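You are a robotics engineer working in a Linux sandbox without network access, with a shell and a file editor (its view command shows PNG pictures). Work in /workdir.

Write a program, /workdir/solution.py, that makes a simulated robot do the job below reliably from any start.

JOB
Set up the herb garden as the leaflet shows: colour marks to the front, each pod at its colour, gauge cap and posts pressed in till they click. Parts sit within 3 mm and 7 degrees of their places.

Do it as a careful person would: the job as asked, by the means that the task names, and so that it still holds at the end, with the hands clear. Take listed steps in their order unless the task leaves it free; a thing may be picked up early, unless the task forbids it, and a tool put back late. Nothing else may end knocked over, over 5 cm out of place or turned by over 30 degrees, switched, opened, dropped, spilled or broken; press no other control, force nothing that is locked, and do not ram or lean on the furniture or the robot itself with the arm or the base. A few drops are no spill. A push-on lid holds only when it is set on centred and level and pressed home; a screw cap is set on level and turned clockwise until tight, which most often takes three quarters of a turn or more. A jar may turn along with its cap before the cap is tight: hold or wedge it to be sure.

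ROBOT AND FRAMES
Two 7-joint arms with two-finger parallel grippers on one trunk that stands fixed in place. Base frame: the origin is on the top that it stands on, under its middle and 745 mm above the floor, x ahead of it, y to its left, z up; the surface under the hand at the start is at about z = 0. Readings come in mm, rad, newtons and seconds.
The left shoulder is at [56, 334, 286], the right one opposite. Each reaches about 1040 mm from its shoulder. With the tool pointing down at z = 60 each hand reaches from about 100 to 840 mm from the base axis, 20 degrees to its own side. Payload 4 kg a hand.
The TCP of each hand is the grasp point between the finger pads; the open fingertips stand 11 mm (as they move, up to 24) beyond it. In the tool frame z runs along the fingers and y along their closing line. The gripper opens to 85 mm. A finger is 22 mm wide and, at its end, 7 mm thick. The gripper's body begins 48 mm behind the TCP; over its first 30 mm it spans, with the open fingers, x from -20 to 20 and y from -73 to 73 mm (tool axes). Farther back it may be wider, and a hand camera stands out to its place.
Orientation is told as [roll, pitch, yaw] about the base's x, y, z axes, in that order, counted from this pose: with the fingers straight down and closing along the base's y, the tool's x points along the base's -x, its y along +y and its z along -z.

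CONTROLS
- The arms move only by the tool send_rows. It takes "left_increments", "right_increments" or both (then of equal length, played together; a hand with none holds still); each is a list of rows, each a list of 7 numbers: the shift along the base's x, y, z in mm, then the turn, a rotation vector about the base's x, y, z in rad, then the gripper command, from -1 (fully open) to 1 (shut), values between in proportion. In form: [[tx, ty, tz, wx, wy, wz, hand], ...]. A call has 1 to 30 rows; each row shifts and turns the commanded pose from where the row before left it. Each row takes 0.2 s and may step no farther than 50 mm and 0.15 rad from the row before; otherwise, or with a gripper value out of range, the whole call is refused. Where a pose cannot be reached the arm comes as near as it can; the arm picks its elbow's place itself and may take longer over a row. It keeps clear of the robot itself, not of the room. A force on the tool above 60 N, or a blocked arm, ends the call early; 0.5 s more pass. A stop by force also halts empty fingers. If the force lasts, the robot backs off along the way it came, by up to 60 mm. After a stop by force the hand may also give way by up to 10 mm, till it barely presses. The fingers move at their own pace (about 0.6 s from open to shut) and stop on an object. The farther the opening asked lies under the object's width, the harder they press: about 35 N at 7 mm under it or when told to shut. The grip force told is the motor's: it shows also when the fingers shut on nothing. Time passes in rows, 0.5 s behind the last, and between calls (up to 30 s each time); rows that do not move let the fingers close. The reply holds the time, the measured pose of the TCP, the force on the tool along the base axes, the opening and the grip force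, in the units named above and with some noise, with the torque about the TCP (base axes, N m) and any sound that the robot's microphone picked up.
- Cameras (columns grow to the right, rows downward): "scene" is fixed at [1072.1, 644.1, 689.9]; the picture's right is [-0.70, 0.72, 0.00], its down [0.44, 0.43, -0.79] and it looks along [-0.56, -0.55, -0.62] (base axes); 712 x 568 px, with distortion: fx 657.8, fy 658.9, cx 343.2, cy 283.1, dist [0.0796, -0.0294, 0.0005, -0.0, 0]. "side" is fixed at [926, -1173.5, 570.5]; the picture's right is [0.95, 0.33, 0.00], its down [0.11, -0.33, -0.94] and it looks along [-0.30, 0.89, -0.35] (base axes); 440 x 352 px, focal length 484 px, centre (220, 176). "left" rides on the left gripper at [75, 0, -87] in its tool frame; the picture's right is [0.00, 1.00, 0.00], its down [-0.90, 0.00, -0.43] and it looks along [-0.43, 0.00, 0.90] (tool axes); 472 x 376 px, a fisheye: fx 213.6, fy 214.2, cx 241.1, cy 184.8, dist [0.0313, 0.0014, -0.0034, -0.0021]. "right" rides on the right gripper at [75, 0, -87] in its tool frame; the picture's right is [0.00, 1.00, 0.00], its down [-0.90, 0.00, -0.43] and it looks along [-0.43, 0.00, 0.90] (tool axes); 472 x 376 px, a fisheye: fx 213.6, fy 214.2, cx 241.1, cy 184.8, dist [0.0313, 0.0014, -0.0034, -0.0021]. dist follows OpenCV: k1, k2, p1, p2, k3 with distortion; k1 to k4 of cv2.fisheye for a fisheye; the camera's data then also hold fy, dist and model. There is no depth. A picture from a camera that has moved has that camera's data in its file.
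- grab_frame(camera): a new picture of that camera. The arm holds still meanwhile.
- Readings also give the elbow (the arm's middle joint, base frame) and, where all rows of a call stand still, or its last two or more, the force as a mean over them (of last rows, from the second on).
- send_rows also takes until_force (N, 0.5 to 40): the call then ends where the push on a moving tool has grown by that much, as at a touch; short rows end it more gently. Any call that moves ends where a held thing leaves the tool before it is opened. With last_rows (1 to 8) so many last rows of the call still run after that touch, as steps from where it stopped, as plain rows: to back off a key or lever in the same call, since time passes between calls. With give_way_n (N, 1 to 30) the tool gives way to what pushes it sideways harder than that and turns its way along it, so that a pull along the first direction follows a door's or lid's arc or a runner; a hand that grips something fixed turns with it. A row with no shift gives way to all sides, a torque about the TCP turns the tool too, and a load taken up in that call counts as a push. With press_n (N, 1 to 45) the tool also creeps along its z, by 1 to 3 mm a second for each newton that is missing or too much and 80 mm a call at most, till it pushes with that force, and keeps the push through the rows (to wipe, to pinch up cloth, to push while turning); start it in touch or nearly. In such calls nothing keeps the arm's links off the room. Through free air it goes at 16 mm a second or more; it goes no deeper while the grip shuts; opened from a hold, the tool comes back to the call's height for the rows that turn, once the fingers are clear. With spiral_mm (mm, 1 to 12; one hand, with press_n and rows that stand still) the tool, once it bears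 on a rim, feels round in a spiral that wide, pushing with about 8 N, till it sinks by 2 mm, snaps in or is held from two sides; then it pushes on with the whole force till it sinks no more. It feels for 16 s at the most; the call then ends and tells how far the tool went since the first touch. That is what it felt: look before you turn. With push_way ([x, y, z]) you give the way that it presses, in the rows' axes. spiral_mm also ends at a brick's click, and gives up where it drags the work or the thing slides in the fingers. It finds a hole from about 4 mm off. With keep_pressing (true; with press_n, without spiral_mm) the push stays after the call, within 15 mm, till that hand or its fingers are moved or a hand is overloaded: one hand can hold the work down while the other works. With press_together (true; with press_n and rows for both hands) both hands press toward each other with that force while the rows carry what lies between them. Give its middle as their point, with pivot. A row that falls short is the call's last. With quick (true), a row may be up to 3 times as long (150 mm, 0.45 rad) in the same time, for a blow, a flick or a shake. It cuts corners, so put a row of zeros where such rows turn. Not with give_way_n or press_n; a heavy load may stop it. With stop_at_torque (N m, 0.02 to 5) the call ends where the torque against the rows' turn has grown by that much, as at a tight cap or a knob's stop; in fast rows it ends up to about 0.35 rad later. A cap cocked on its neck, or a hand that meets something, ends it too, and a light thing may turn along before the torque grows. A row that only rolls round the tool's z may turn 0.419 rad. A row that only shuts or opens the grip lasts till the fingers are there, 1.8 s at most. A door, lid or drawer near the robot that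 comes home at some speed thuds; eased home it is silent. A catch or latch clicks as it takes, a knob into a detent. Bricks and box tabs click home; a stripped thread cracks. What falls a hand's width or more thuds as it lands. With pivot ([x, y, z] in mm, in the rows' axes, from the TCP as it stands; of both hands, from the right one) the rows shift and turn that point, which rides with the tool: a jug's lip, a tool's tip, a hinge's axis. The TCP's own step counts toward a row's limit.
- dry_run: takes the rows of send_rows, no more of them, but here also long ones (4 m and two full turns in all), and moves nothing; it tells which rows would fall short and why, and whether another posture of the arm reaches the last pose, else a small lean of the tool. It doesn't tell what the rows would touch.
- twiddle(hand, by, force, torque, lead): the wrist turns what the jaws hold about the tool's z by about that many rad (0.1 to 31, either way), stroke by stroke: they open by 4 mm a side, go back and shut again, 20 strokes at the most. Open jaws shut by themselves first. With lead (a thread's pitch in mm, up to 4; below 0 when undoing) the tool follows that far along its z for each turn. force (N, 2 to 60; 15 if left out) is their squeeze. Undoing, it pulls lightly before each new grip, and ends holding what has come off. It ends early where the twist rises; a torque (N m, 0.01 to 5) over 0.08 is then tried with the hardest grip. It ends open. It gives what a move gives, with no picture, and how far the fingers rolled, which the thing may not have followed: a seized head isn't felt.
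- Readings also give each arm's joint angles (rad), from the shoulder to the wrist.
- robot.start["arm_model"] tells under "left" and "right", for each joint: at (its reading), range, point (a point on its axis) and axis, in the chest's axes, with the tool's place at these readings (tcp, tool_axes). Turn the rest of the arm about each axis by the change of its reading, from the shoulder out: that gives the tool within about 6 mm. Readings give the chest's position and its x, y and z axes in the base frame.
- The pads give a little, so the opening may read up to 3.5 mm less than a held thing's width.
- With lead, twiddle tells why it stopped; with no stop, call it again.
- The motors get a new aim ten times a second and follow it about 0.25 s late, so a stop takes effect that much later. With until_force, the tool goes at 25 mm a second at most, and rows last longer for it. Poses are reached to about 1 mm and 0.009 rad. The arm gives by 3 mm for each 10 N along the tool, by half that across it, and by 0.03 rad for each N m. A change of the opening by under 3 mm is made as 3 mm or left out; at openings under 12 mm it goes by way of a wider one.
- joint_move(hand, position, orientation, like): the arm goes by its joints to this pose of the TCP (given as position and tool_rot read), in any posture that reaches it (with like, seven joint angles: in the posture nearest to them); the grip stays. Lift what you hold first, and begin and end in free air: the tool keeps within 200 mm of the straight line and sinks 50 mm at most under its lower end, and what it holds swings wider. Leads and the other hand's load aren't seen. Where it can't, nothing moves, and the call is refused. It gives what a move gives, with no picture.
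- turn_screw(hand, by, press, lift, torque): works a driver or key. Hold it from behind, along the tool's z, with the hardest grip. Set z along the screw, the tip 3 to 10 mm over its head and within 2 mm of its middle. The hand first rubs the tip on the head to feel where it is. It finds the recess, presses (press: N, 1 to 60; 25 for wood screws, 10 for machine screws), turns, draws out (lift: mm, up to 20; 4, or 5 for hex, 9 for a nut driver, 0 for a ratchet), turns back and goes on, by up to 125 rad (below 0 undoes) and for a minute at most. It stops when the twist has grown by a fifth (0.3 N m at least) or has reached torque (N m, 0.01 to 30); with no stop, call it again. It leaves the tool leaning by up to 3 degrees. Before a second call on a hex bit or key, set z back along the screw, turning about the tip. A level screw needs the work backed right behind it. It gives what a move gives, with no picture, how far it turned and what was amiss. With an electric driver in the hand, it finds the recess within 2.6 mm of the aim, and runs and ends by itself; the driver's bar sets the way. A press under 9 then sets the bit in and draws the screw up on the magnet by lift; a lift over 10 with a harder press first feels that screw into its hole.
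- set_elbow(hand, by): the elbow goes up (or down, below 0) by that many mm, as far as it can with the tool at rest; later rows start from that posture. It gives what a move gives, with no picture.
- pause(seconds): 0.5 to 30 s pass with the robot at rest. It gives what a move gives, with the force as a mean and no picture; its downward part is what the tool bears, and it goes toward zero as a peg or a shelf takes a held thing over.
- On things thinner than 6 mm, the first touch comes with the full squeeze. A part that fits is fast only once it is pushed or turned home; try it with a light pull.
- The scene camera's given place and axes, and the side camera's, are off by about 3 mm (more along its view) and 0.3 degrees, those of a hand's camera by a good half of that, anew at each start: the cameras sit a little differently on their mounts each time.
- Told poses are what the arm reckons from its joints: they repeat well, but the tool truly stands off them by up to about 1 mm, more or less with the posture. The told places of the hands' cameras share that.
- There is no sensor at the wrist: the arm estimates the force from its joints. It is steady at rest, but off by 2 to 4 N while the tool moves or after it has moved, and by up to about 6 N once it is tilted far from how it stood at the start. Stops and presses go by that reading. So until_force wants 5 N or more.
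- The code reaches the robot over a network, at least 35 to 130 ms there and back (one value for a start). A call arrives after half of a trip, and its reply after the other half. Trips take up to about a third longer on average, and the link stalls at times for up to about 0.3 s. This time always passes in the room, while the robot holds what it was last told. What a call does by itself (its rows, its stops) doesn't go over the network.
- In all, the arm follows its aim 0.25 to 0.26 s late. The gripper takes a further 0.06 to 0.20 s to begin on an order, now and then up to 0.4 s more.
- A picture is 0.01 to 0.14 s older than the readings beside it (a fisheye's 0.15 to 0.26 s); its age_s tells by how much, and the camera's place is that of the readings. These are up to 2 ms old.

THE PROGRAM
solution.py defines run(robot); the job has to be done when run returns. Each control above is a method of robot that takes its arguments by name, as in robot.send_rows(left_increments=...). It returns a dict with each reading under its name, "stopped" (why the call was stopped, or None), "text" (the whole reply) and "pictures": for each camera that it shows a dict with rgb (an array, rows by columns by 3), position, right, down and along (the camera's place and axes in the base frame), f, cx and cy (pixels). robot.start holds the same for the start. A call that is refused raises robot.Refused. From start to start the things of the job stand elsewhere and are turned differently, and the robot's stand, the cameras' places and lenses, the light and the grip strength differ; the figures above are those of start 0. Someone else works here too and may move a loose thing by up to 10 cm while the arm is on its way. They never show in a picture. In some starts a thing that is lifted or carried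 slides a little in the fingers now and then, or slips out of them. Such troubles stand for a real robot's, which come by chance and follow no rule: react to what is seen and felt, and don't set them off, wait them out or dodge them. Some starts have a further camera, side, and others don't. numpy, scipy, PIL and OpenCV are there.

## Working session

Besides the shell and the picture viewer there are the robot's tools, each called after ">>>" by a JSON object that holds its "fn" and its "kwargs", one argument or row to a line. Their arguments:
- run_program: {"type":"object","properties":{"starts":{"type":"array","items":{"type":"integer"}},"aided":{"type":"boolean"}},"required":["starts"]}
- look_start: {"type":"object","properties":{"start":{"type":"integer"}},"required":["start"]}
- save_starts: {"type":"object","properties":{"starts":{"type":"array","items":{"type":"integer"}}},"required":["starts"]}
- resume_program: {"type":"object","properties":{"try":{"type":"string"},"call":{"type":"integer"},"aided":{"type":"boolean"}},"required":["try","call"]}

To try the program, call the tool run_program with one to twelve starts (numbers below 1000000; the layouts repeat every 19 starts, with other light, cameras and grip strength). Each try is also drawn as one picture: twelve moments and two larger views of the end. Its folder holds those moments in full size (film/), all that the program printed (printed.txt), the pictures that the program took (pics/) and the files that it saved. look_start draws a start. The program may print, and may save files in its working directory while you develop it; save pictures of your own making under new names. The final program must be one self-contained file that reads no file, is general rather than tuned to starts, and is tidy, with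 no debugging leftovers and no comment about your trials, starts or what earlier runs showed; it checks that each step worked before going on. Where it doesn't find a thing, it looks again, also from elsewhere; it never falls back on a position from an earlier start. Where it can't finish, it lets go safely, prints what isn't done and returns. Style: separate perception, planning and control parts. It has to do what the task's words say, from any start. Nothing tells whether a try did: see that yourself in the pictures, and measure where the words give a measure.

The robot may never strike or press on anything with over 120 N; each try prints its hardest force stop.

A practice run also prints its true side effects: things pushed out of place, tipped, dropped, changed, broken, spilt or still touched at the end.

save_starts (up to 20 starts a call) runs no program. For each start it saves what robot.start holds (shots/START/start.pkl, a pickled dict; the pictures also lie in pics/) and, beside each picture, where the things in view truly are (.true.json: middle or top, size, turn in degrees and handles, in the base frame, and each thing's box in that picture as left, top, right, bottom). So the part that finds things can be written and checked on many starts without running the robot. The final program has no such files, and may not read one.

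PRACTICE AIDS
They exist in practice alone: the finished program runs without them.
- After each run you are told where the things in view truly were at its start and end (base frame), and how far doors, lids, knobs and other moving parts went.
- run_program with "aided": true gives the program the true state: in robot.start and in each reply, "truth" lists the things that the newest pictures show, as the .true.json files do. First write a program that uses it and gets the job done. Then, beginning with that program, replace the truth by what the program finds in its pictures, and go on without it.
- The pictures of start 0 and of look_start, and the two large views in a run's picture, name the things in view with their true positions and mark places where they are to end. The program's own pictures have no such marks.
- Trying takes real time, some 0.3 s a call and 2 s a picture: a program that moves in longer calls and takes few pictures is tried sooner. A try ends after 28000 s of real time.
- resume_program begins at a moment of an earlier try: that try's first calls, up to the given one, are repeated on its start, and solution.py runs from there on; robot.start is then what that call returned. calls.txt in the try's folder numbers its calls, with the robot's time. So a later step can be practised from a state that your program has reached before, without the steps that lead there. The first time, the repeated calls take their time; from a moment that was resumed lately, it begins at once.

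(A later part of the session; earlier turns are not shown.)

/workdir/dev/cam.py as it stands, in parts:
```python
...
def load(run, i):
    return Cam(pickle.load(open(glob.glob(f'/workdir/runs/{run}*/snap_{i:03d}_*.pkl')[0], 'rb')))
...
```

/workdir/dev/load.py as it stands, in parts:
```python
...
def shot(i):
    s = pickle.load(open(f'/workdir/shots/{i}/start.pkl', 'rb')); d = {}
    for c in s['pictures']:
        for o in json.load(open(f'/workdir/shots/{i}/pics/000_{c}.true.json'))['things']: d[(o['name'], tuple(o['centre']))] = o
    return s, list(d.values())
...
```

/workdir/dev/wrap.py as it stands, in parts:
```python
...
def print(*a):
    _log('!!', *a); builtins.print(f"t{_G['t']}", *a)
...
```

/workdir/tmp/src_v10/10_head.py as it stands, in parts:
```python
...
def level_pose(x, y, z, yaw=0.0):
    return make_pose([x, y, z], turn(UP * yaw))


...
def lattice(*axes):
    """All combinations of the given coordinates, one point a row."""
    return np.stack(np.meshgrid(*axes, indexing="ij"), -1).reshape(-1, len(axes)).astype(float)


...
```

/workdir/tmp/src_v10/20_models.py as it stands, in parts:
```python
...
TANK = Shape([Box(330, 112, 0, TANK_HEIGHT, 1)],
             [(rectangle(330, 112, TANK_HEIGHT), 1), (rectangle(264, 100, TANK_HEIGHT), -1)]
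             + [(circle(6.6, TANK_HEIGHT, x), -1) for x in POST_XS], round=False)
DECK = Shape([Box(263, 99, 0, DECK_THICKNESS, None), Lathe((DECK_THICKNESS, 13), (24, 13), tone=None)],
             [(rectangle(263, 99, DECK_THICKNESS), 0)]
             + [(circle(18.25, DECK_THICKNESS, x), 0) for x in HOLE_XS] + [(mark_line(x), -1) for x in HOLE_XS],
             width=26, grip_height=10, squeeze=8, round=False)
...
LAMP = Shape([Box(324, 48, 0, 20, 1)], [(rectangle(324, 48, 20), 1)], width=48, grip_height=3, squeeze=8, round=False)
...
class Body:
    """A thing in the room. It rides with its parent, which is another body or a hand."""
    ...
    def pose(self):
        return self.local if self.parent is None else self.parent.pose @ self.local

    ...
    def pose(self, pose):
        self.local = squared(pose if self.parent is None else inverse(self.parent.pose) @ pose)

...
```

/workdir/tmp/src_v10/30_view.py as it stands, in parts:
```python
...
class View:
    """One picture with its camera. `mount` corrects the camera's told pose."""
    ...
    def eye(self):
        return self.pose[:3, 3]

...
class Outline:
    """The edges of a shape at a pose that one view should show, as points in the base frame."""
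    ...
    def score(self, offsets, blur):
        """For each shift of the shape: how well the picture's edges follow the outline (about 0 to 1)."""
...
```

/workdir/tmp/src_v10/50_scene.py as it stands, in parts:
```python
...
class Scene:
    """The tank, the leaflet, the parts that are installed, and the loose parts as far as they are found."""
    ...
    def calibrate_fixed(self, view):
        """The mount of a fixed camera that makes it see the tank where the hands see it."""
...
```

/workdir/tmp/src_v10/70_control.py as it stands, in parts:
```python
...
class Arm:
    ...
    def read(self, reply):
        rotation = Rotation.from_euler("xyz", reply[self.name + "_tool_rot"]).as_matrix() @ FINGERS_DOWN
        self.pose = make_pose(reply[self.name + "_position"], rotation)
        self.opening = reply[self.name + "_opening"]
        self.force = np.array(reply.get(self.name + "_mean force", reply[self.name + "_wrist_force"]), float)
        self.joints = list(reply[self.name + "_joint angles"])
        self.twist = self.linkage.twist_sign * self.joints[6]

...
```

```bash
cd /workdir && cat > tmp/t41.py <<'E'
exec(open('dev/load.py').read())
import os
def true_pose(t,shape): 
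    return level_pose(t['centre'][0],t['centre'][1],t['centre'][2]-shape.height/2,np.radians(t['yaw']))
def resid(shape,pose,v):
    o=Outline(shape,pose,v,spacing=2)
    if o.share<.5: return np.nan
    d=np.linalg.norm(v.eye-pose[:3,3])/v.focal[0]
    g=lattice(np.arange(-16,17),np.arange(-16,17),(0,)); sc=o.score(g*d@v.pose[:3,:3].T,1.0)/len(o.points)
    return np.linalg.norm(g[sc.argmax()]) if sc.max()>.2 else np.nan
ids=sorted(int(d) for d in os.listdir('shots'))
if len(sys.argv)>1: ids=[int(a) for a in sys.argv[1:]]
rows=[]
for i in ids:
    s,th=shot(i); T={t['name']:t for t in th}
    if not all(k in T for k in('herb garden tank','planting deck','grow lamp')): continue
    sc=Scene(); sc.tank=Body('tank',TANK,true_pose(T['herb garden tank'],TANK))
    for c in ('scene','side'):
        if c not in s['pictures']: continue
        v=View(s['pictures'][c]); things=[(TANK,sc.tank.pose),(DECK,true_pose(T['planting deck'],DECK)),(LAMP,true_pose(T['grow lamp'],LAMP))]
        b=[resid(sh,p,v) for sh,p in things]
        m=sc.calibrate_fixed(v)
        a=[resid(sh,p,v) for sh,p in things]
        rows.append((i,c,b,a,m is None or np.allclose(m,np.eye(4))))
for c in('scene','side'):
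    B=np.array([r[2] for r in rows if r[1]==c]); A=np.array([r[3] for r in rows if r[1]==c])
    print(c,len(B),'before',np.nanpercentile(B,[50,90,100],axis=0).T.round(1).tolist(),'after',np.nanpercentile(A,[50,90,100],axis=0).T.round(1).tolist())
for r in rows:
    if r[1]=='scene' and (np.nanmax(r[3])>3 or r[4] or r[0]==1008): print(r[0],r[1],np.round(r[2],1),np.round(r[3],1),'FAILED'*r[4])
E
python3 tmp/t41.py 2>&1 | grep -v -i warn
```

```text
scene 79 before [[2.2, 4.5, 7.3], [2.2, 5.0, 7.3], [2.2, 5.1, 8.1]] after [[0.0, 0.0, 10.4], [0.0, 1.0, 9.5], [0.0, 1.0, 9.5]]
side 79 before [[1.4, 2.9, 3.6], [1.4, 3.0, 21.9], [1.4, 2.4, 12.2]] after [[1.0, 1.0, 1.4], [0.0, 1.1, 21.9], [0.0, 1.0, 15.0]]
32 scene [3.2 3.6 3.2] [0.  0.  3.6] 
70 scene [4.1 6.3 8.1] [0. 1. 5.] 
114 scene [7.3 7.3 7.3] [10.4  9.5  9.5] 
1008 scene [7.1 7.1 7.1] [9.1 9.1 9.2] 
```

```bash
cd /workdir; ls; ls src dev; wc -l src/*; cat tmp/t41.py; cat dev/load.py dev/build.sh dev/ed.py
```

```text
dev
pics
runs
shots
solution.py
src
start0
tmp
dev:
base.py
blk.sh
build.sh
cam.py
cfg.json
dims.py
ed.py
ev.sh
ex1.py
ex2.py
ex3.py
ex4.py
load.py
mont.py
plan_test.py
scan_test.py
st.py
t1.py
t10.py
t11.py
t12.py
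t13.py
t14.py
t15.py
t16.py
t17.py
t18.py
t19.py
t2.py
t20.py
t21.py
t22.py
t23.py
t24.py
t25.py
t26.py
t27.py
t28.py
t3.py
t4.py
t5.py
t6.py
t7.py
t8.py
t9.py
wrap.py

src:
10_head.py
20_models.py
30_view.py
40_search.py
50_scene.py
60_plan.py
70_control.py
80_job.py
   140 src/10_head.py
   164 src/20_models.py
   255 src/30_view.py
   223 src/40_search.py
   357 src/50_scene.py
   356 src/60_plan.py
   216 src/70_control.py
   600 src/80_job.py
  2311 total
exec(open('dev/load.py').read())
import os
def true_pose(t,shape): 
    return level_pose(t['centre'][0],t['centre'][1],t['centre'][2]-shape.height/2,np.radians(t['yaw']))
def resid(shape,pose,v):
    o=Outline(shape,pose,v,spacing=2)
    if o.share<.5: return np.nan
    d=np.linalg.norm(v.eye-pose[:3,3])/v.focal[0]
    g=lattice(np.arange(-16,17),np.arange(-16,17),(0,)); sc=o.score(g*d@v.pose[:3,:3].T,1.0)/len(o.points)
    return np.linalg.norm(g[sc.argmax()]) if sc.max()>.2 else np.nan
ids=sorted(int(d) for d in os.listdir('shots'))
if len(sys.argv)>1: ids=[int(a) for a in sys.argv[1:]]
rows=[]
for i in ids:
    s,th=shot(i); T={t['name']:t for t in th}
    if not all(k in T for k in('herb garden tank','planting deck','grow lamp')): continue
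    sc=Scene(); sc.tank=Body('tank',TANK,true_pose(T['herb garden tank'],TANK))
    for c in ('scene','side'):
        if c not in s['pictures']: continue
        v=View(s['pictures'][c]); things=[(TANK,sc.tank.pose),(DECK,true_pose(T['planting deck'],DECK)),(LAMP,true_pose(T['grow lamp'],LAMP))]
        b=[resid(sh,p,v) for sh,p in things]
        m=sc.calibrate_fixed(v)
        a=[resid(sh,p,v) for sh,p in things]
        rows.append((i,c,b,a,m is None or np.allclose(m,np.eye(4))))
for c in('scene','side'):
    B=np.array([r[2] for r in rows if r[1]==c]); A=np.array([r[3] for r in rows if r[1]==c])
    print(c,len(B),'before',np.nanpercentile(B,[50,90,100],axis=0).T.round(1).tolist(),'after',np.nanpercentile(A,[50,90,100],axis=0).T.round(1).tolist())
for r in rows:
    if r[1]=='scene' and (np.nanmax(r[3])>3 or r[4] or r[0]==1008): print(r[0],r[1],np.round(r[2],1),np.round(r[3],1),'FAILED'*r[4])
import sys,pickle,glob,time,json
for f in sorted(glob.glob('/workdir/src/[0-9]*.py')): exec(compile(open(f).read(),f,'exec'))
np.set_printoptions(precision=2,suppress=True,linewidth=200)
def overlay(shape,pose,v,size=360,others=(),pad=6):
    o=Outline(shape,pose,v,others)
    if len(o.pixels)==0: return np.zeros((size,size,3),np.uint8)
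    gap,w=o.match(1.5)
    lo,hi=o.pixels.min(0)-pad,o.pixels.max(0)+pad; c=(lo+hi)/2; s=size/(hi-lo).max()
    A=np.array([[s,0,size/2-s*c[0]],[0,s,size/2-s*c[1]]])
    im=cv2.warpAffine((255*(v.image[...,::-1].clip(0,255)/255)**0.7*(0.6+0.4*v.free[...,None])).astype(np.uint8),A,(size,size),flags=cv2.INTER_CUBIC)
    for p,g,ww in zip(o.pixels,gap,w):
        q=(p*s+A[:,2]); cv2.circle(im,(int(q[0]*16),int(q[1]*16)),16,(0,255,0) if abs(g)<.7 and ww>.15 else (0,0,255),-1,cv2.LINE_AA,4)
    return im
def sheet(ims,cols,name='/workdir/tmp/a.png'):
    ims=list(ims)
    while len(ims)%cols: ims.append(ims[0]*0)
    cv2.imwrite(name,np.vstack([np.hstack(ims[i:i+cols]) for i in range(0,len(ims),cols)]))
def shot(i):
    s = pickle.load(open(f'/workdir/shots/{i}/start.pkl', 'rb')); d = {}
    for c in s['pictures']:
        for o in json.load(open(f'/workdir/shots/{i}/pics/000_{c}.true.json'))['things']: d[(o['name'], tuple(o['centre']))] = o
    return s, list(d.values())
def revive(d):
    v=View.__new__(View); v.__dict__.update(d); v._maps={}; return v
def views(run):
    o=pickle.load(open(glob.glob(f'/workdir/runs/{run}/views.pkl')[0],'rb'))
    return {k:([revive(d) for d in vs] if k not in('truth','calhand') else vs) for k,vs in o.items()}
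def pic(v,size=(472,376)):
    return cv2.resize((255*(v.image[...,::-1].clip(0,255)/255)**0.8*(0.55+0.45*v.free[...,None])+np.array([60,0,0])*(1-v.free[...,None])).clip(0,255).astype(np.uint8),size,interpolation=cv2.INTER_AREA)
def V(run,i):
    o=pickle.load(open(glob.glob(f'/workdir/runs/{run}/v{i:03d}.pkl')[0],'rb')); v=revive(o['view']); v.image=v.image.astype(np.float32)
    v.bodies=[Body(n,globals()[s],p) for n,s,p,h in o['bodies']]; v.held=next((b for b,x in zip(v.bodies,o['bodies']) if x[3]),None); v.truth=o['truth']; v.tools=o['tools']; v.name=o['name']
    return v
import re
def zoom(v,shape,pose,size=480,pad=10,gamma=.55,every=2):
    o=Outline(shape,pose,v)
    if not len(o.pixels): return np.zeros((size,size,3),np.uint8)
    lo,hi=o.pixels.min(0)-pad,o.pixels.max(0)+pad; c=(lo+hi)/2; s=size/(hi-lo).max(); A=np.array([[s,0,size/2-s*c[0]],[0,s,size/2-s*c[1]]])
    im=cv2.warpAffine(v.image[...,::-1],A,(size,size),flags=cv2.INTER_CUBIC); im=(255*(im.clip(0,255)/np.percentile(im,98)).clip(0,1)**gamma).astype(np.uint8)
    for q in o.pixels[::every]*s+A[:,2]: cv2.circle(im,(int(q[0]),int(q[1])),1,(0,0,255),-1)
    return im
def helds(run):
    out=[]
    for blk in open(f'runs/{run}/log.txt').read().split('== ')[1:]:
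        for n in re.findall(r'pic (\d+) scene #\d+\n(?:    .*\n)*  held',blk): out.append(int(n)-1)
    return out
def remask(v):
    v.free[:]=0; v.free[3:-3,3:-3]=1
    for pose,op in v.tools.values():
        for blk in hand_blocks(op): v.hide(transform(pose,blk),1)
        b=hand_balls(op); b=b[b[:,2]<-70]; v.hide_balls(ball_centres(pose,b),b[:,3])
    return v
def P(run,name,wood=None):
    """a view from a try's own picture"""
    from PIL import Image
    d=json.load(open(f'/workdir/runs/{run}/pics/{name}.json')); d['rgb']=np.array(Image.open(f'/workdir/runs/{run}/pics/{name}.png').convert('RGB'))
    v=View(d); v.name=name.split('_')[1]; v.wood=wood_colour(v,[480,0]) if wood is None else wood
    return v
#!/bin/bash
# usage: build.sh [dev files...]
cd /workdir; cat src/[0-9]*.py "$@" > solution.py; python -c "import ast;ast.parse(open('solution.py').read())" && wc -l solution.py
def sub(f,a,b,n=1):
    p='/workdir/src/'+f if not f.startswith('/') else f; s=open(p).read()
    assert s.count(a)>=1,('not found',f,a[:60]); assert n==0 or s.count(a)==n,('count',s.count(a),f,a[:60])
    open(p,'w').write(s.replace(a,b))
def cut(f,a,b,new):
    p='/workdir/src/'+f; s=open(p).read(); i=s.index(a); j=s.index(b,i+1) if b else len(s)
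    open(p,'w').write(s[:i]+new+s[j:])
```

```bash
cd /workdir; sed -n 1,520p solution.py
```

```text
"""Assembles the worktop herb garden in the leaflet's order.

Sections: geometry, models (parts and hand), perception, planning, control, job.
Units are mm, rad and N. A pose is a 4 x 4 matrix in the base frame. A part's
frame has its origin in the middle of its underside and z upward; the front of
the tank and of the deck is their -y side.
"""
import copy
from contextlib import suppress
from dataclasses import dataclass, field
from itertools import combinations, permutations, product

import cv2
import numpy as np
from scipy import ndimage
from scipy.spatial.transform import Rotation

# ---------------------------------------------------------------------------
# Geometry
# ---------------------------------------------------------------------------

UP = np.array([0.0, 0.0, 1.0])
FINGERS_DOWN = np.diag([-1.0, 1.0, -1.0])


def unit(v):
    return v / (np.linalg.norm(v, axis=-1, keepdims=True) + 1e-12)


def wrap(angle):
    return (angle + np.pi) % (2 * np.pi) - np.pi


def turn(vector):
    return Rotation.from_rotvec(vector).as_matrix()


def turn_between(first, second):
    """Rotation vector that takes the orientation `first` to `second`."""
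    return Rotation.from_matrix(second[:3, :3] @ first[:3, :3].T).as_rotvec()


def make_pose(position, rotation=np.eye(3)):
    pose = np.eye(4)
    pose[:3, :3], pose[:3, 3] = rotation, position
    return pose


def turned(vector):
    return make_pose([0, 0, 0], turn(vector))


def level_pose(x, y, z, yaw=0.0):
    return make_pose([x, y, z], turn(UP * yaw))


def inverse(pose):
    return make_pose(-pose[:3, :3].T @ pose[:3, 3], pose[:3, :3].T)


def squared(pose):
    """The pose without the rounding errors that products of poses pile up."""
    return make_pose(pose[:3, 3], Rotation.from_matrix(pose[:3, :3]).as_matrix())


def levelled(pose, z):
    return level_pose(pose[0, 3], pose[1, 3], z, yaw_of(pose))


def transform(pose, points):
    return np.asarray(points, float) @ pose[:3, :3].T + pose[:3, 3]


def shifted(pose, offset):
    return make_pose(pose[:3, 3] + offset, pose[:3, :3])


def alike(first, second, distance, angle):
    return np.linalg.norm((first - second)[:3, 3]) < distance and np.linalg.norm(turn_between(first, second)) < angle


def yaw_of(pose):
    return np.arctan2(pose[1, 0], pose[0, 0])


def lean_of(pose):
    return np.arccos(np.clip(pose[2, 2], -1, 1))


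def heading_of(direction):
    return np.arctan2(direction[1], direction[0])


def lattice(*axes):
    """All combinations of the given coordinates, one point a row."""
    return np.stack(np.meshgrid(*axes, indexing="ij"), -1).reshape(-1, len(axes)).astype(float)


def circle(radius, z, x=0.0, y=0.0, count=48):
    angle = np.arange(count) * 2 * np.pi / count
    return np.stack([x + radius * np.cos(angle), y + radius * np.sin(angle), np.full(count, float(z))], 1)


def rectangle(length, width, z, x=0.0, y=0.0):
    return np.array([[x + a * length / 2, y + b * width / 2, z] for a, b in ((1, -1), (1, 1), (-1, 1), (-1, -1))])


def outside_distance(excess):
    """Signed distance from how far a point exceeds a solid's extents (last axis)."""
    return np.linalg.norm(np.maximum(excess, 0), axis=-1) + np.minimum(excess.max(-1), 0)


class Box:
    """A cuboid. `tone` is +1 for things lighter than what is round them, -1 for darker ones."""

    def __init__(self, length, width, bottom, top, tone=0):
        self.middle = np.array([0, 0, (bottom + top) / 2])
        self.half = np.array([length, width, top - bottom]) / 2
        self.vertices = self.middle + self.half * lattice((-1, 1), (-1, 1), (-1, 1))
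        self.tone = tone

    def distance(self, points):
        return outside_distance(np.abs(points - self.middle) - self.half)


class Lathe:
    """A convex solid of revolution, from (height, radius) pairs."""

    def __init__(self, *profile, tone=0):
        self.heights, self.radii = np.array(profile, float).T
        self.vertices = np.vstack([circle(radius, z) for z, radius in profile])
        self.tone = tone

    def distance(self, points):
        z = points[..., 2]
        radial = np.hypot(points[..., 0], points[..., 1]) - np.interp(z, self.heights, self.radii)
        axial = np.maximum(self.heights[0] - z, z - self.heights[-1])
        return outside_distance(np.stack([radial, axial], -1))


# ---------------------------------------------------------------------------
# Models: the parts
# ---------------------------------------------------------------------------

@dataclass
class Shape:
    """Convex solids, and closed lines that show on their top faces, each with its inside's tone."""
    solids: list
    lines: list = field(default_factory=list)
    width: float = 0.0          # across the jaws
    grip_height: float = 0.0    # the fingertips reach down to here
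    squeeze: float = 3.0        # the jaws are asked for this much under the width
    round: bool = True
    softness: float = 0.0       # its outline is blurred over about this much
    lying: float = np.pi / 2    # its lean when it lies on its side

    def __post_init__(self):
        self.vertices = np.vstack([solid.vertices for solid in self.solids])
        self.height = self.vertices[:, 2].max()
        self.middle = UP * self.height / 2
        self.radius = np.linalg.norm(self.vertices - self.middle, axis=1).max()

    def distance(self, points):
        return np.min([solid.distance(points) for solid in self.solids], axis=0)

    def floor(self, pose):
        """The height of its lowest point."""
        return transform(pose, self.vertices)[:, 2].min()

    def resting(self, lean):
        """Its pose when it is tipped toward +x by `lean` and rests on z = 0, with its middle over the origin."""
        pose = turned([0, lean, 0])
        return shifted(pose, [-transform(pose, self.middle)[0], 0, -self.floor(pose)])

    def nearest_rest(self, pose, floor):
        """For a round shape: the lean (standing, lying or upside down) and the level place nearest to the pose."""
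        lean = min((0.0, self.lying, np.pi), key=lambda lean: abs(lean - lean_of(pose)))
        heading = heading_of(pose[:3, 1]) - np.pi / 2 if lean != self.lying else heading_of(pose[:3, 2])
        return lean, level_pose(*transform(pose, self.middle)[:2], floor, heading)


def mark_line(x):
    corners = [circle(5, DECK_THICKNESS, x + 13.5 * a, MARK_Y + 3 * b, 16) for a, b in lattice((-1, 1), (-1, 1))]
    corners = np.vstack(corners)
    return corners[cv2.convexHull(corners[:, :2].astype(np.float32), returnPoints=False)[:, 0]]


TANK_HEIGHT = 70.0
LEDGE_HEIGHT = 62.0
POST_XS = (-148.5, 148.5)
DECK_THICKNESS = 8.0
HOLE_XS = (-104.0, -47.0, 47.0, 104.0)
MARK_Y = -37.0
TRAY_FLOOR = 4.0
RAISED = 30.0           # a part whose lowest point is above this rests on the garden

TANK = Shape([Box(330, 112, 0, TANK_HEIGHT, 1)],
             [(rectangle(330, 112, TANK_HEIGHT), 1), (rectangle(264, 100, TANK_HEIGHT), -1)]
             + [(circle(6.6, TANK_HEIGHT, x), -1) for x in POST_XS], round=False)
DECK = Shape([Box(263, 99, 0, DECK_THICKNESS, None), Lathe((DECK_THICKNESS, 13), (24, 13), tone=None)],
             [(rectangle(263, 99, DECK_THICKNESS), 0)]
             + [(circle(18.25, DECK_THICKNESS, x), 0) for x in HOLE_XS] + [(mark_line(x), -1) for x in HOLE_XS],
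             width=26, grip_height=10, squeeze=8, round=False)
GARDEN = Shape(TANK.solids, [line for line in TANK.lines if line is not TANK.lines[1]]
               + [(loop + UP * LEDGE_HEIGHT, tone) for loop, tone in DECK.lines], round=False)
FLOAT = Shape([Lathe((0, 8), (1, 9), (70, 9), tone=1), Lathe((70, 9), (94, 9))], [(circle(9, 94), 0)],
              width=18, grip_height=83)
CAP = Shape([Lathe((0, 16.3), (41, 16.2)), Lathe((41, 15.8), (44, 15.7), (44.7, 15))],
            width=32, grip_height=24, squeeze=8)
BASKET = Shape([Lathe((0, 14), (32, 18.4), tone=-1), Lathe((32, 21.6), (41.5, 21.6), (45, 20.2), tone=-1)],
               [(circle(17.7, 45), -1)], width=43, grip_height=34, lying=1.34)
POD = Shape([Lathe((0, 10.6), (40, 14.6)), Lathe((40, 14.3), (54, 14.3))], [(circle(14.3, 54), 0)],
            width=28.6, grip_height=44.5, lying=1.47)
DOME = Shape([Lathe((0, 23.6), (28, 22.7), (34, 22), (39, 16.3), (42.5, 9.5), (44, 0.5))],
             width=49, grip_height=12, squeeze=4, softness=1.6, lying=1.6)
DOME_SHELL = Shape([Lathe((0, 24.2), (28, 24), (32, 22.8), (36, 20), (39, 16.6), (41.5, 12.2), (43, 7.9), (44, 0.5))])
POST = Shape([Lathe((0, 5.5), (1, 6), (20, 6), tone=-1), Lathe((20, 9), (164, 9)), Lathe((164, 6), (172, 6), (176, 4))],
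             width=18, grip_height=120, squeeze=8)
LAMP = Shape([Box(324, 48, 0, 20, 1)], [(rectangle(324, 48, 20), 1)], width=48, grip_height=3, squeeze=8, round=False)
LEAFLET_LEAN = 0.48
LEAFLET = Shape([Box(430, 304, -3, 0, 1)], round=False)


class Body:
    """A thing in the room. It rides with its parent, which is another body or a hand."""

    def __init__(self, name, shape, pose):
        self.name, self.shape = name, shape
        self.parent, self.local = None, pose

    @property
    def pose(self):
        return self.local if self.parent is None else self.parent.pose @ self.local

    @pose.setter
    def pose(self, pose):
        self.local = squared(pose if self.parent is None else inverse(self.parent.pose) @ pose)

    @property
    def middle(self):
        return transform(self.pose, self.shape.middle)

    @property
    def fallen(self):
        return self.shape.round and lean_of(self.pose) > 0.7

    def attach(self, parent):
        pose, self.parent = self.pose, parent
        self.pose = pose

    def distance(self, points):
        return self.shape.distance(transform(inverse(self.pose), points))

    def hides(self, points, eye):
        """Which of the points lie behind this body."""
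        span = np.linalg.norm(eye - points, axis=1)
        sight, offset = unit(eye - points), self.middle - points
        nearest = (offset * sight).sum(1)
        hidden = np.linalg.norm(offset - sight * nearest[:, None], axis=1) < self.shape.radius + 2
        if hidden.any():
            steps = nearest[hidden, None] + self.shape.radius * np.linspace(-1, 1, 28)
            rays = points[hidden, None] + sight[hidden, None] * np.clip(steps, 4, span[hidden, None])[..., None]
            hidden[hidden] = self.distance(rays).min(1) < 1.0
        return hidden


# ---------------------------------------------------------------------------
# Models: the arm, and the hand in its tool frame
# ---------------------------------------------------------------------------

FULL_OPENING = 85.0
PAD_HALF_WIDTH = 11.0
WRIST_LENGTH = 310.0
UPPER_ARM, FOREARM, LINK_RADIUS = 421.0, 314.0, 48.0
ARM_FOOT = Shape([Lathe((0, LINK_RADIUS), (330, LINK_RADIUS))])


def tip_depth(opening):
    """How far the fingertips stand beyond the TCP."""
    return np.sqrt(57.0 ** 2 - (opening / 2 - 5.5) ** 2) - 32.7


def hand_blocks(opening):
    """The corners of the convex pieces of the hand that its own camera sees."""
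    gap, tip = opening / 2, tip_depth(opening)
    pieces = [np.vstack([lattice((-11, 11), (gap, gap + 7.5), (tip,)),
                         lattice((-11, 11), (gap, gap + 14.5), (tip - 5, tip - 40))]),
              np.vstack([lattice((-15, 15), (gap + 2, gap + 22), (tip - 37,)),
                         lattice((-20, 20), (gap, gap + 33), (tip - 46,)), lattice((-20, 20), (6, 74), (-85,))])]
    return pieces + [piece * [1, -1, 1] for piece in pieces] + [lattice((-20, 20), (-30, 30), (-54, -90))]


def hand_balls(opening):
    """The hand and the wrist as balls: rows of x, y, z and radius."""
    gap, tip = opening / 2, tip_depth(opening)
    side = np.vstack([lattice((-11, 0, 11), (gap, gap + 7.5), (tip, tip - 12, tip - 26), (0,)),
                      lattice((-11, 0, 11), (gap + 14,), (tip - 5, tip - 18, tip - 32), (0,)),
                      [[0, gap + 17, tip - 52, 15], [0, gap / 2 + 36, tip / 2 - 66, 15], [0, 53, -80, 15],
                       [0, gap / 2 + 12, -60, 20], [0, 18, -72, 24], [60, 28, -158, 24]]])
    middle = [[0, 0, -115, 41], [-42, 0, -103, 26], [82, 0, -101, 23], [55, 0, -117, 12], [60, 0, -158, 24]]
    wrist = [[0, 0, z, 46] for z in np.linspace(-160, -WRIST_LENGTH - 20, 5)]
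    return np.vstack([side, side * [1, -1, 1, 1], middle, wrist])


# ---------------------------------------------------------------------------
# Perception: pictures
# ---------------------------------------------------------------------------

def told_pose(picture):
    left, _, right = np.linalg.svd(np.array([picture["right"], picture["down"], picture["along"]], float).T)
    return make_pose(picture["position"], left @ right)


class View:
    """One picture with its camera. `mount` corrects the camera's told pose."""

    def __init__(self, picture, mount=np.eye(4)):
        self.told = told_pose(picture)
        self.pose = self.told @ mount
        self.focal = np.array([picture["f"], picture.get("fy", picture["f"])], float)
        self.centre = np.array([picture["cx"], picture["cy"]], float)
        self.dist = np.array(picture.get("dist", np.zeros(5)), float)
        self.fisheye = picture.get("model") == "fisheye"
        self.image = cv2.GaussianBlur(np.asarray(picture["rgb"], np.float32), (0, 0), 0.6)
        self.size = np.array(self.image.shape[1::-1])
        self.free = np.zeros(self.image.shape[:2], np.uint8)
        self.free[3:-3, 3:-3] = 1
        if self.fisheye:
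            rows, columns = np.indices(self.free.shape)
            self.free[np.hypot(columns - self.size[0] / 2, rows - self.size[1] / 2) > 0.53 * self.size[0]] = 0
        self.wood = np.zeros(3, np.float32)
        self._maps = {}

    @property
    def eye(self):
        return self.pose[:3, 3]

    def project(self, points):
        local = (points - self.eye) @ self.pose[:3, :3]
        flat, depth, k = local[..., :2], local[..., 2:], self.dist
        if self.fisheye:
            radius = np.linalg.norm(flat, axis=-1, keepdims=True) + 1e-9
            angle = np.minimum(np.arctan2(radius, depth), 1.5)
            square = angle * angle
            bent = angle * (1 + square * (k[0] + square * (k[1] + square * (k[2] + square * k[3]))))
            return flat / radius * bent * self.focal + self.centre
        flat = flat / np.maximum(depth, 1.0)
        square = np.minimum((flat * flat).sum(-1, keepdims=True), 1.5)
        tangential = 2 * flat * (flat @ k[[3, 2]])[..., None] + square * k[[3, 2]]
        return (flat * (1 + square * (k[0] + square * (k[1] + square * k[4]))) + tangential) * self.focal + self.centre

    def at(self, layer, pixels):
        """The values of a picture-sized layer at the nearest pixels."""
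        index = np.clip(np.rint(pixels), 0, self.size - 1).astype(np.intp)
        return layer[index[..., 1], index[..., 0]]

    def shows(self, pixels):
        return self.at(self.free, pixels) > 0

    def hide(self, corners, margin=2):
        """Takes the convex body with these corners out of the picture."""
        spans = corners[:, None, None] + (corners - corners[:, None])[:, :, None] * np.linspace(0, 0.5, 4)[:, None]
        hull = cv2.convexHull(np.rint(self.project(spans.reshape(-1, 3))).clip(-5000, 5000).astype(np.int32))
        cv2.fillConvexPoly(self.free, hull, 0)
        cv2.polylines(self.free, [hull], True, 0, 2 * margin)

    def hide_balls(self, centres, radii):
        ahead = (centres - self.eye) @ self.pose[:3, 2] > 0
        sizes = 1.2 * self.focal[0] * (radii + 4) / np.linalg.norm(centres - self.eye, axis=1)
        for pixel, size in zip(self.project(centres[ahead]), sizes[ahead]):
            cv2.circle(self.free, np.rint(pixel).astype(int).tolist(), int(size) + 1, 0, -1)

    def without(self, bodies):
        """The same picture with these bodies taken out of it."""
        view = copy.copy(self)
        view.free = self.free.copy()
        for body in bodies:
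            for solid in body.shape.solids:
                corners = transform(body.pose, solid.vertices[::max(len(solid.vertices) // 24, 1)])
                if ((corners - self.eye) @ self.pose[:3, 2] > 0).any():
                    view.hide(corners, 1)
        return view

    def cached(self, key, compute):
        if key not in self._maps:
            self._maps[key] = compute()
        return self._maps[key]

    def log_colours(self):
        """Per pixel: log brightness, log red over green, log blue over green."""
        def compute():
            log = np.log(cv2.GaussianBlur(self.image, (0, 0), 0.7) + 3)
            return np.dstack([log.mean(2), log[..., 0] - log[..., 1], log[..., 2] - log[..., 1]])
        return self.cached("log", compute)

    def edge_tensor(self, blur):
        """Per pixel: the xx, xy and yy products of the colour gradient, relative to the brightness."""
        def compute():
            smooth = cv2.GaussianBlur(self.image, (0, 0), blur)
            scale = (1 + blur) / 16 / (smooth.mean(2, keepdims=True) + DARK_LEVEL)
            gx, gy = (cv2.Sobel(smooth, cv2.CV_32F, *order) * scale for order in ((1, 0), (0, 1)))
            return np.dstack([(gx * gx).mean(2), (gx * gy).mean(2), (gy * gy).mean(2)])
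        return self.cached(("tensor", blur), compute)


# ---------------------------------------------------------------------------
# Perception: fitting a shape's edges to pictures
# ---------------------------------------------------------------------------

DARK_LEVEL = 30.0       # added to the brightness, so that grain in the dark makes no edges
CLEAR_EDGE = 0.025      # relative contrast per pixel of an edge that is plain to see
RAY_STEPS = np.geomspace(1.0, 120.0, 16)


def sample_loop(loop, eye, spacing):
    """Points and directions along a closed line, `spacing` rad apart as seen from the eye."""
    ends = np.roll(loop, -1, 0)
    pieces = np.linspace(0, 1, 9)[:-1, None] if len(loop) < 12 else np.zeros((1, 1))
    starts = (loop[:, None] + (ends - loop)[:, None] * pieces).reshape(-1, 3)
    steps = np.roll(starts, -1, 0) - starts
    sight = unit(starts - eye)
    arc = np.r_[0, np.cumsum(np.linalg.norm(np.roll(sight, -1, 0) - sight, axis=1))]
    count = max(12, int(arc[-1] / spacing))
    place = np.interp((np.arange(count) + 0.5) / count * arc[-1], arc, np.arange(len(arc)))
    index = np.minimum(place.astype(int), len(starts) - 1)
    return starts[index] + steps[index] * (place - index)[:, None], unit(steps[index])


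def silhouette(solid, eye):
    """The solid's outline from the eye, anticlockwise like the lines drawn on a top face."""
    sight = unit(solid.vertices - eye)
    ahead = unit(sight.mean(0))
    for _ in range(20):
        ahead = unit(ahead + 0.1 * sight[np.argmin(sight @ ahead)] * ((sight @ ahead).min() < 0.2))
    across = unit(np.cross(ahead, np.eye(3)[np.argmin(np.abs(ahead))]))
    flat = np.stack([sight @ across, sight @ np.cross(across, ahead)], 1) / np.maximum(sight @ ahead, 1e-3)[:, None]
    return solid.vertices[cv2.convexHull(1000 * flat.astype(np.float32), returnPoints=False)[:, 0]]


class Outline:
    """The edges of a shape at a pose that one view should show, as points in the base frame."""

    def __init__(self, shape, pose, view, others=(), spacing=3.0):
        eye = transform(inverse(pose), view.eye)
        loops = [(silhouette(solid, eye), solid.tone, None) for solid in shape.solids if solid.tone is not None]
        loops += [(loop, tone, loop[0, 2]) for loop, tone in shape.lines]
        points, tangents, tones = [], [], []
        for loop, tone, height in loops:
            along, direction = sample_loop(loop, eye, spacing / view.focal[0])
            points.append(along)
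            tangents.append(direction)
            tones.append(np.full(len(along), tone if height is None or eye[2] > height else 0))
        points, tangents, tones = np.vstack(points), np.vstack(tangents), np.concatenate(tones)
        rays = points[:, None] + unit(eye - points)[:, None] * RAY_STEPS[:, None]
        keep = shape.distance(rays).min(1) > -0.4
        points, whole = transform(pose, points), keep.sum()
        keep &= view.shows(view.project(points))
        for other in others:
            keep[keep] = ~other.hides(points[keep], view.eye)
        self.share = keep.sum() / max(whole, 1)
        self.view, self.points, self.tones = view, points[keep], tones[keep]
        self.blur = shape.softness * view.focal[0] / np.linalg.norm(eye - shape.middle)
        self.pixels = view.project(self.points)
        direction = unit(view.project(self.points + 0.1 * tangents[keep] @ pose[:3, :3].T) - self.pixels)
        self.outward = np.stack([-direction[:, 1], direction[:, 0]], 1)

    def score(self, offsets, blur):
        """For each shift of the shape: how well the picture's edges follow the outline (about 0 to 1)."""
        pixels = self.view.project(self.points + offsets[:, None])
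        xx, xy, yy = np.moveaxis(self.view.at(self.view.edge_tensor(blur), pixels), -1, 0)
        nx, ny = self.outward.T
        across = np.sqrt(np.maximum(nx * nx * xx + 2 * nx * ny * xy + ny * ny * yy, 0))
        along = np.sqrt(np.maximum(xx + yy - across * across, 0))
        agreement = (across - along) / (across + along + CLEAR_EDGE)
        return (agreement * self.view.shows(pixels)).sum(1)

    def match(self, reach):
        """For each point: the outward offset (px) of the likeliest edge within reach, and its weight."""
        reach, margin = reach + self.blur / 2, int(4 * self.blur)
        offsets = 0.5 * np.arange(-int(2 * reach) - 3 - margin, int(2 * reach) + 4 + margin)
        sideways = self.outward[:, ::-1] * [1, -1]
        probes = self.pixels[:, None] + self.outward[:, None] * offsets[:, None]
        profile = 0
        for side in (-1, 0, 1):
            where = (probes + side * sideways[:, None]).astype(np.float32)
            profile = profile + cv2.remap(self.view.image, where, None, cv2.INTER_CUBIC, None, cv2.BORDER_REPLICATE) / 3
        if margin:
            profile = ndimage.gaussian_filter1d(profile, 2 * self.blur, axis=1)[:, margin:-margin]
            offsets, probes = offsets[margin:-margin], probes[:, margin:-margin]
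        slope = profile[:, :-2] - profile[:, 2:]
        size = np.sqrt((slope * slope).mean(2))
        contrast = size * np.hypot(1, self.blur) / (profile[:, 1:-1].mean(2) + DARK_LEVEL)
        contrast *= np.where(slope[..., 1:].sum(2) * self.tones[:, None] < 0, 0.25, 1.0)
        before, here, after = size[:, :-2], size[:, 1:-1], size[:, 2:]
        merit = (contrast / (contrast + 2 * CLEAR_EDGE))[:, 1:-1]
        merit *= (here >= before) & (here > after) & self.view.shows(probes[:, 2:-2])
        places = offsets[2:-2] + 0.25 * (before - after) / np.minimum(before - 2 * here + after, -1e-6)
        best = np.argmax(merit * np.exp(-0.5 * (offsets[2:-2] / reach) ** 2), axis=1)[:, None]
        weight = np.take_along_axis(merit, best, 1)[:, 0]
        return np.where(weight > 0, np.take_along_axis(places, best, 1)[:, 0], 0), weight

    def gradient(self):
        """Outward motion in the picture (px) for each mm that a point moves along the base's axes."""
        moved = self.view.project(self.points[:, None] + 0.01 * np.eye(3)) - self.pixels[:, None]
        return (moved * self.outward[:, None]).sum(2) / 0.01


@dataclass
class Fit:
    pose: np.ndarray
    support: float      # share of the outline that lies on an edge
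    count: int          # points of the outline in view
    weakest: float = 0  # the same share among the points that fix it in the level direction where it is least


def fit_shape(shape, pose, views, freedom, others=(), frame=None, reaches=(4, 3, 2, 1.5, 1.5), mount_freedom=None):
    """Moves the shape till its outline lies on the pictures' edges.

    `freedom` is how far it is expected to shift and turn, along the axes and
    about the origin of `frame`. With `mount_freedom` the mount of the views'
```

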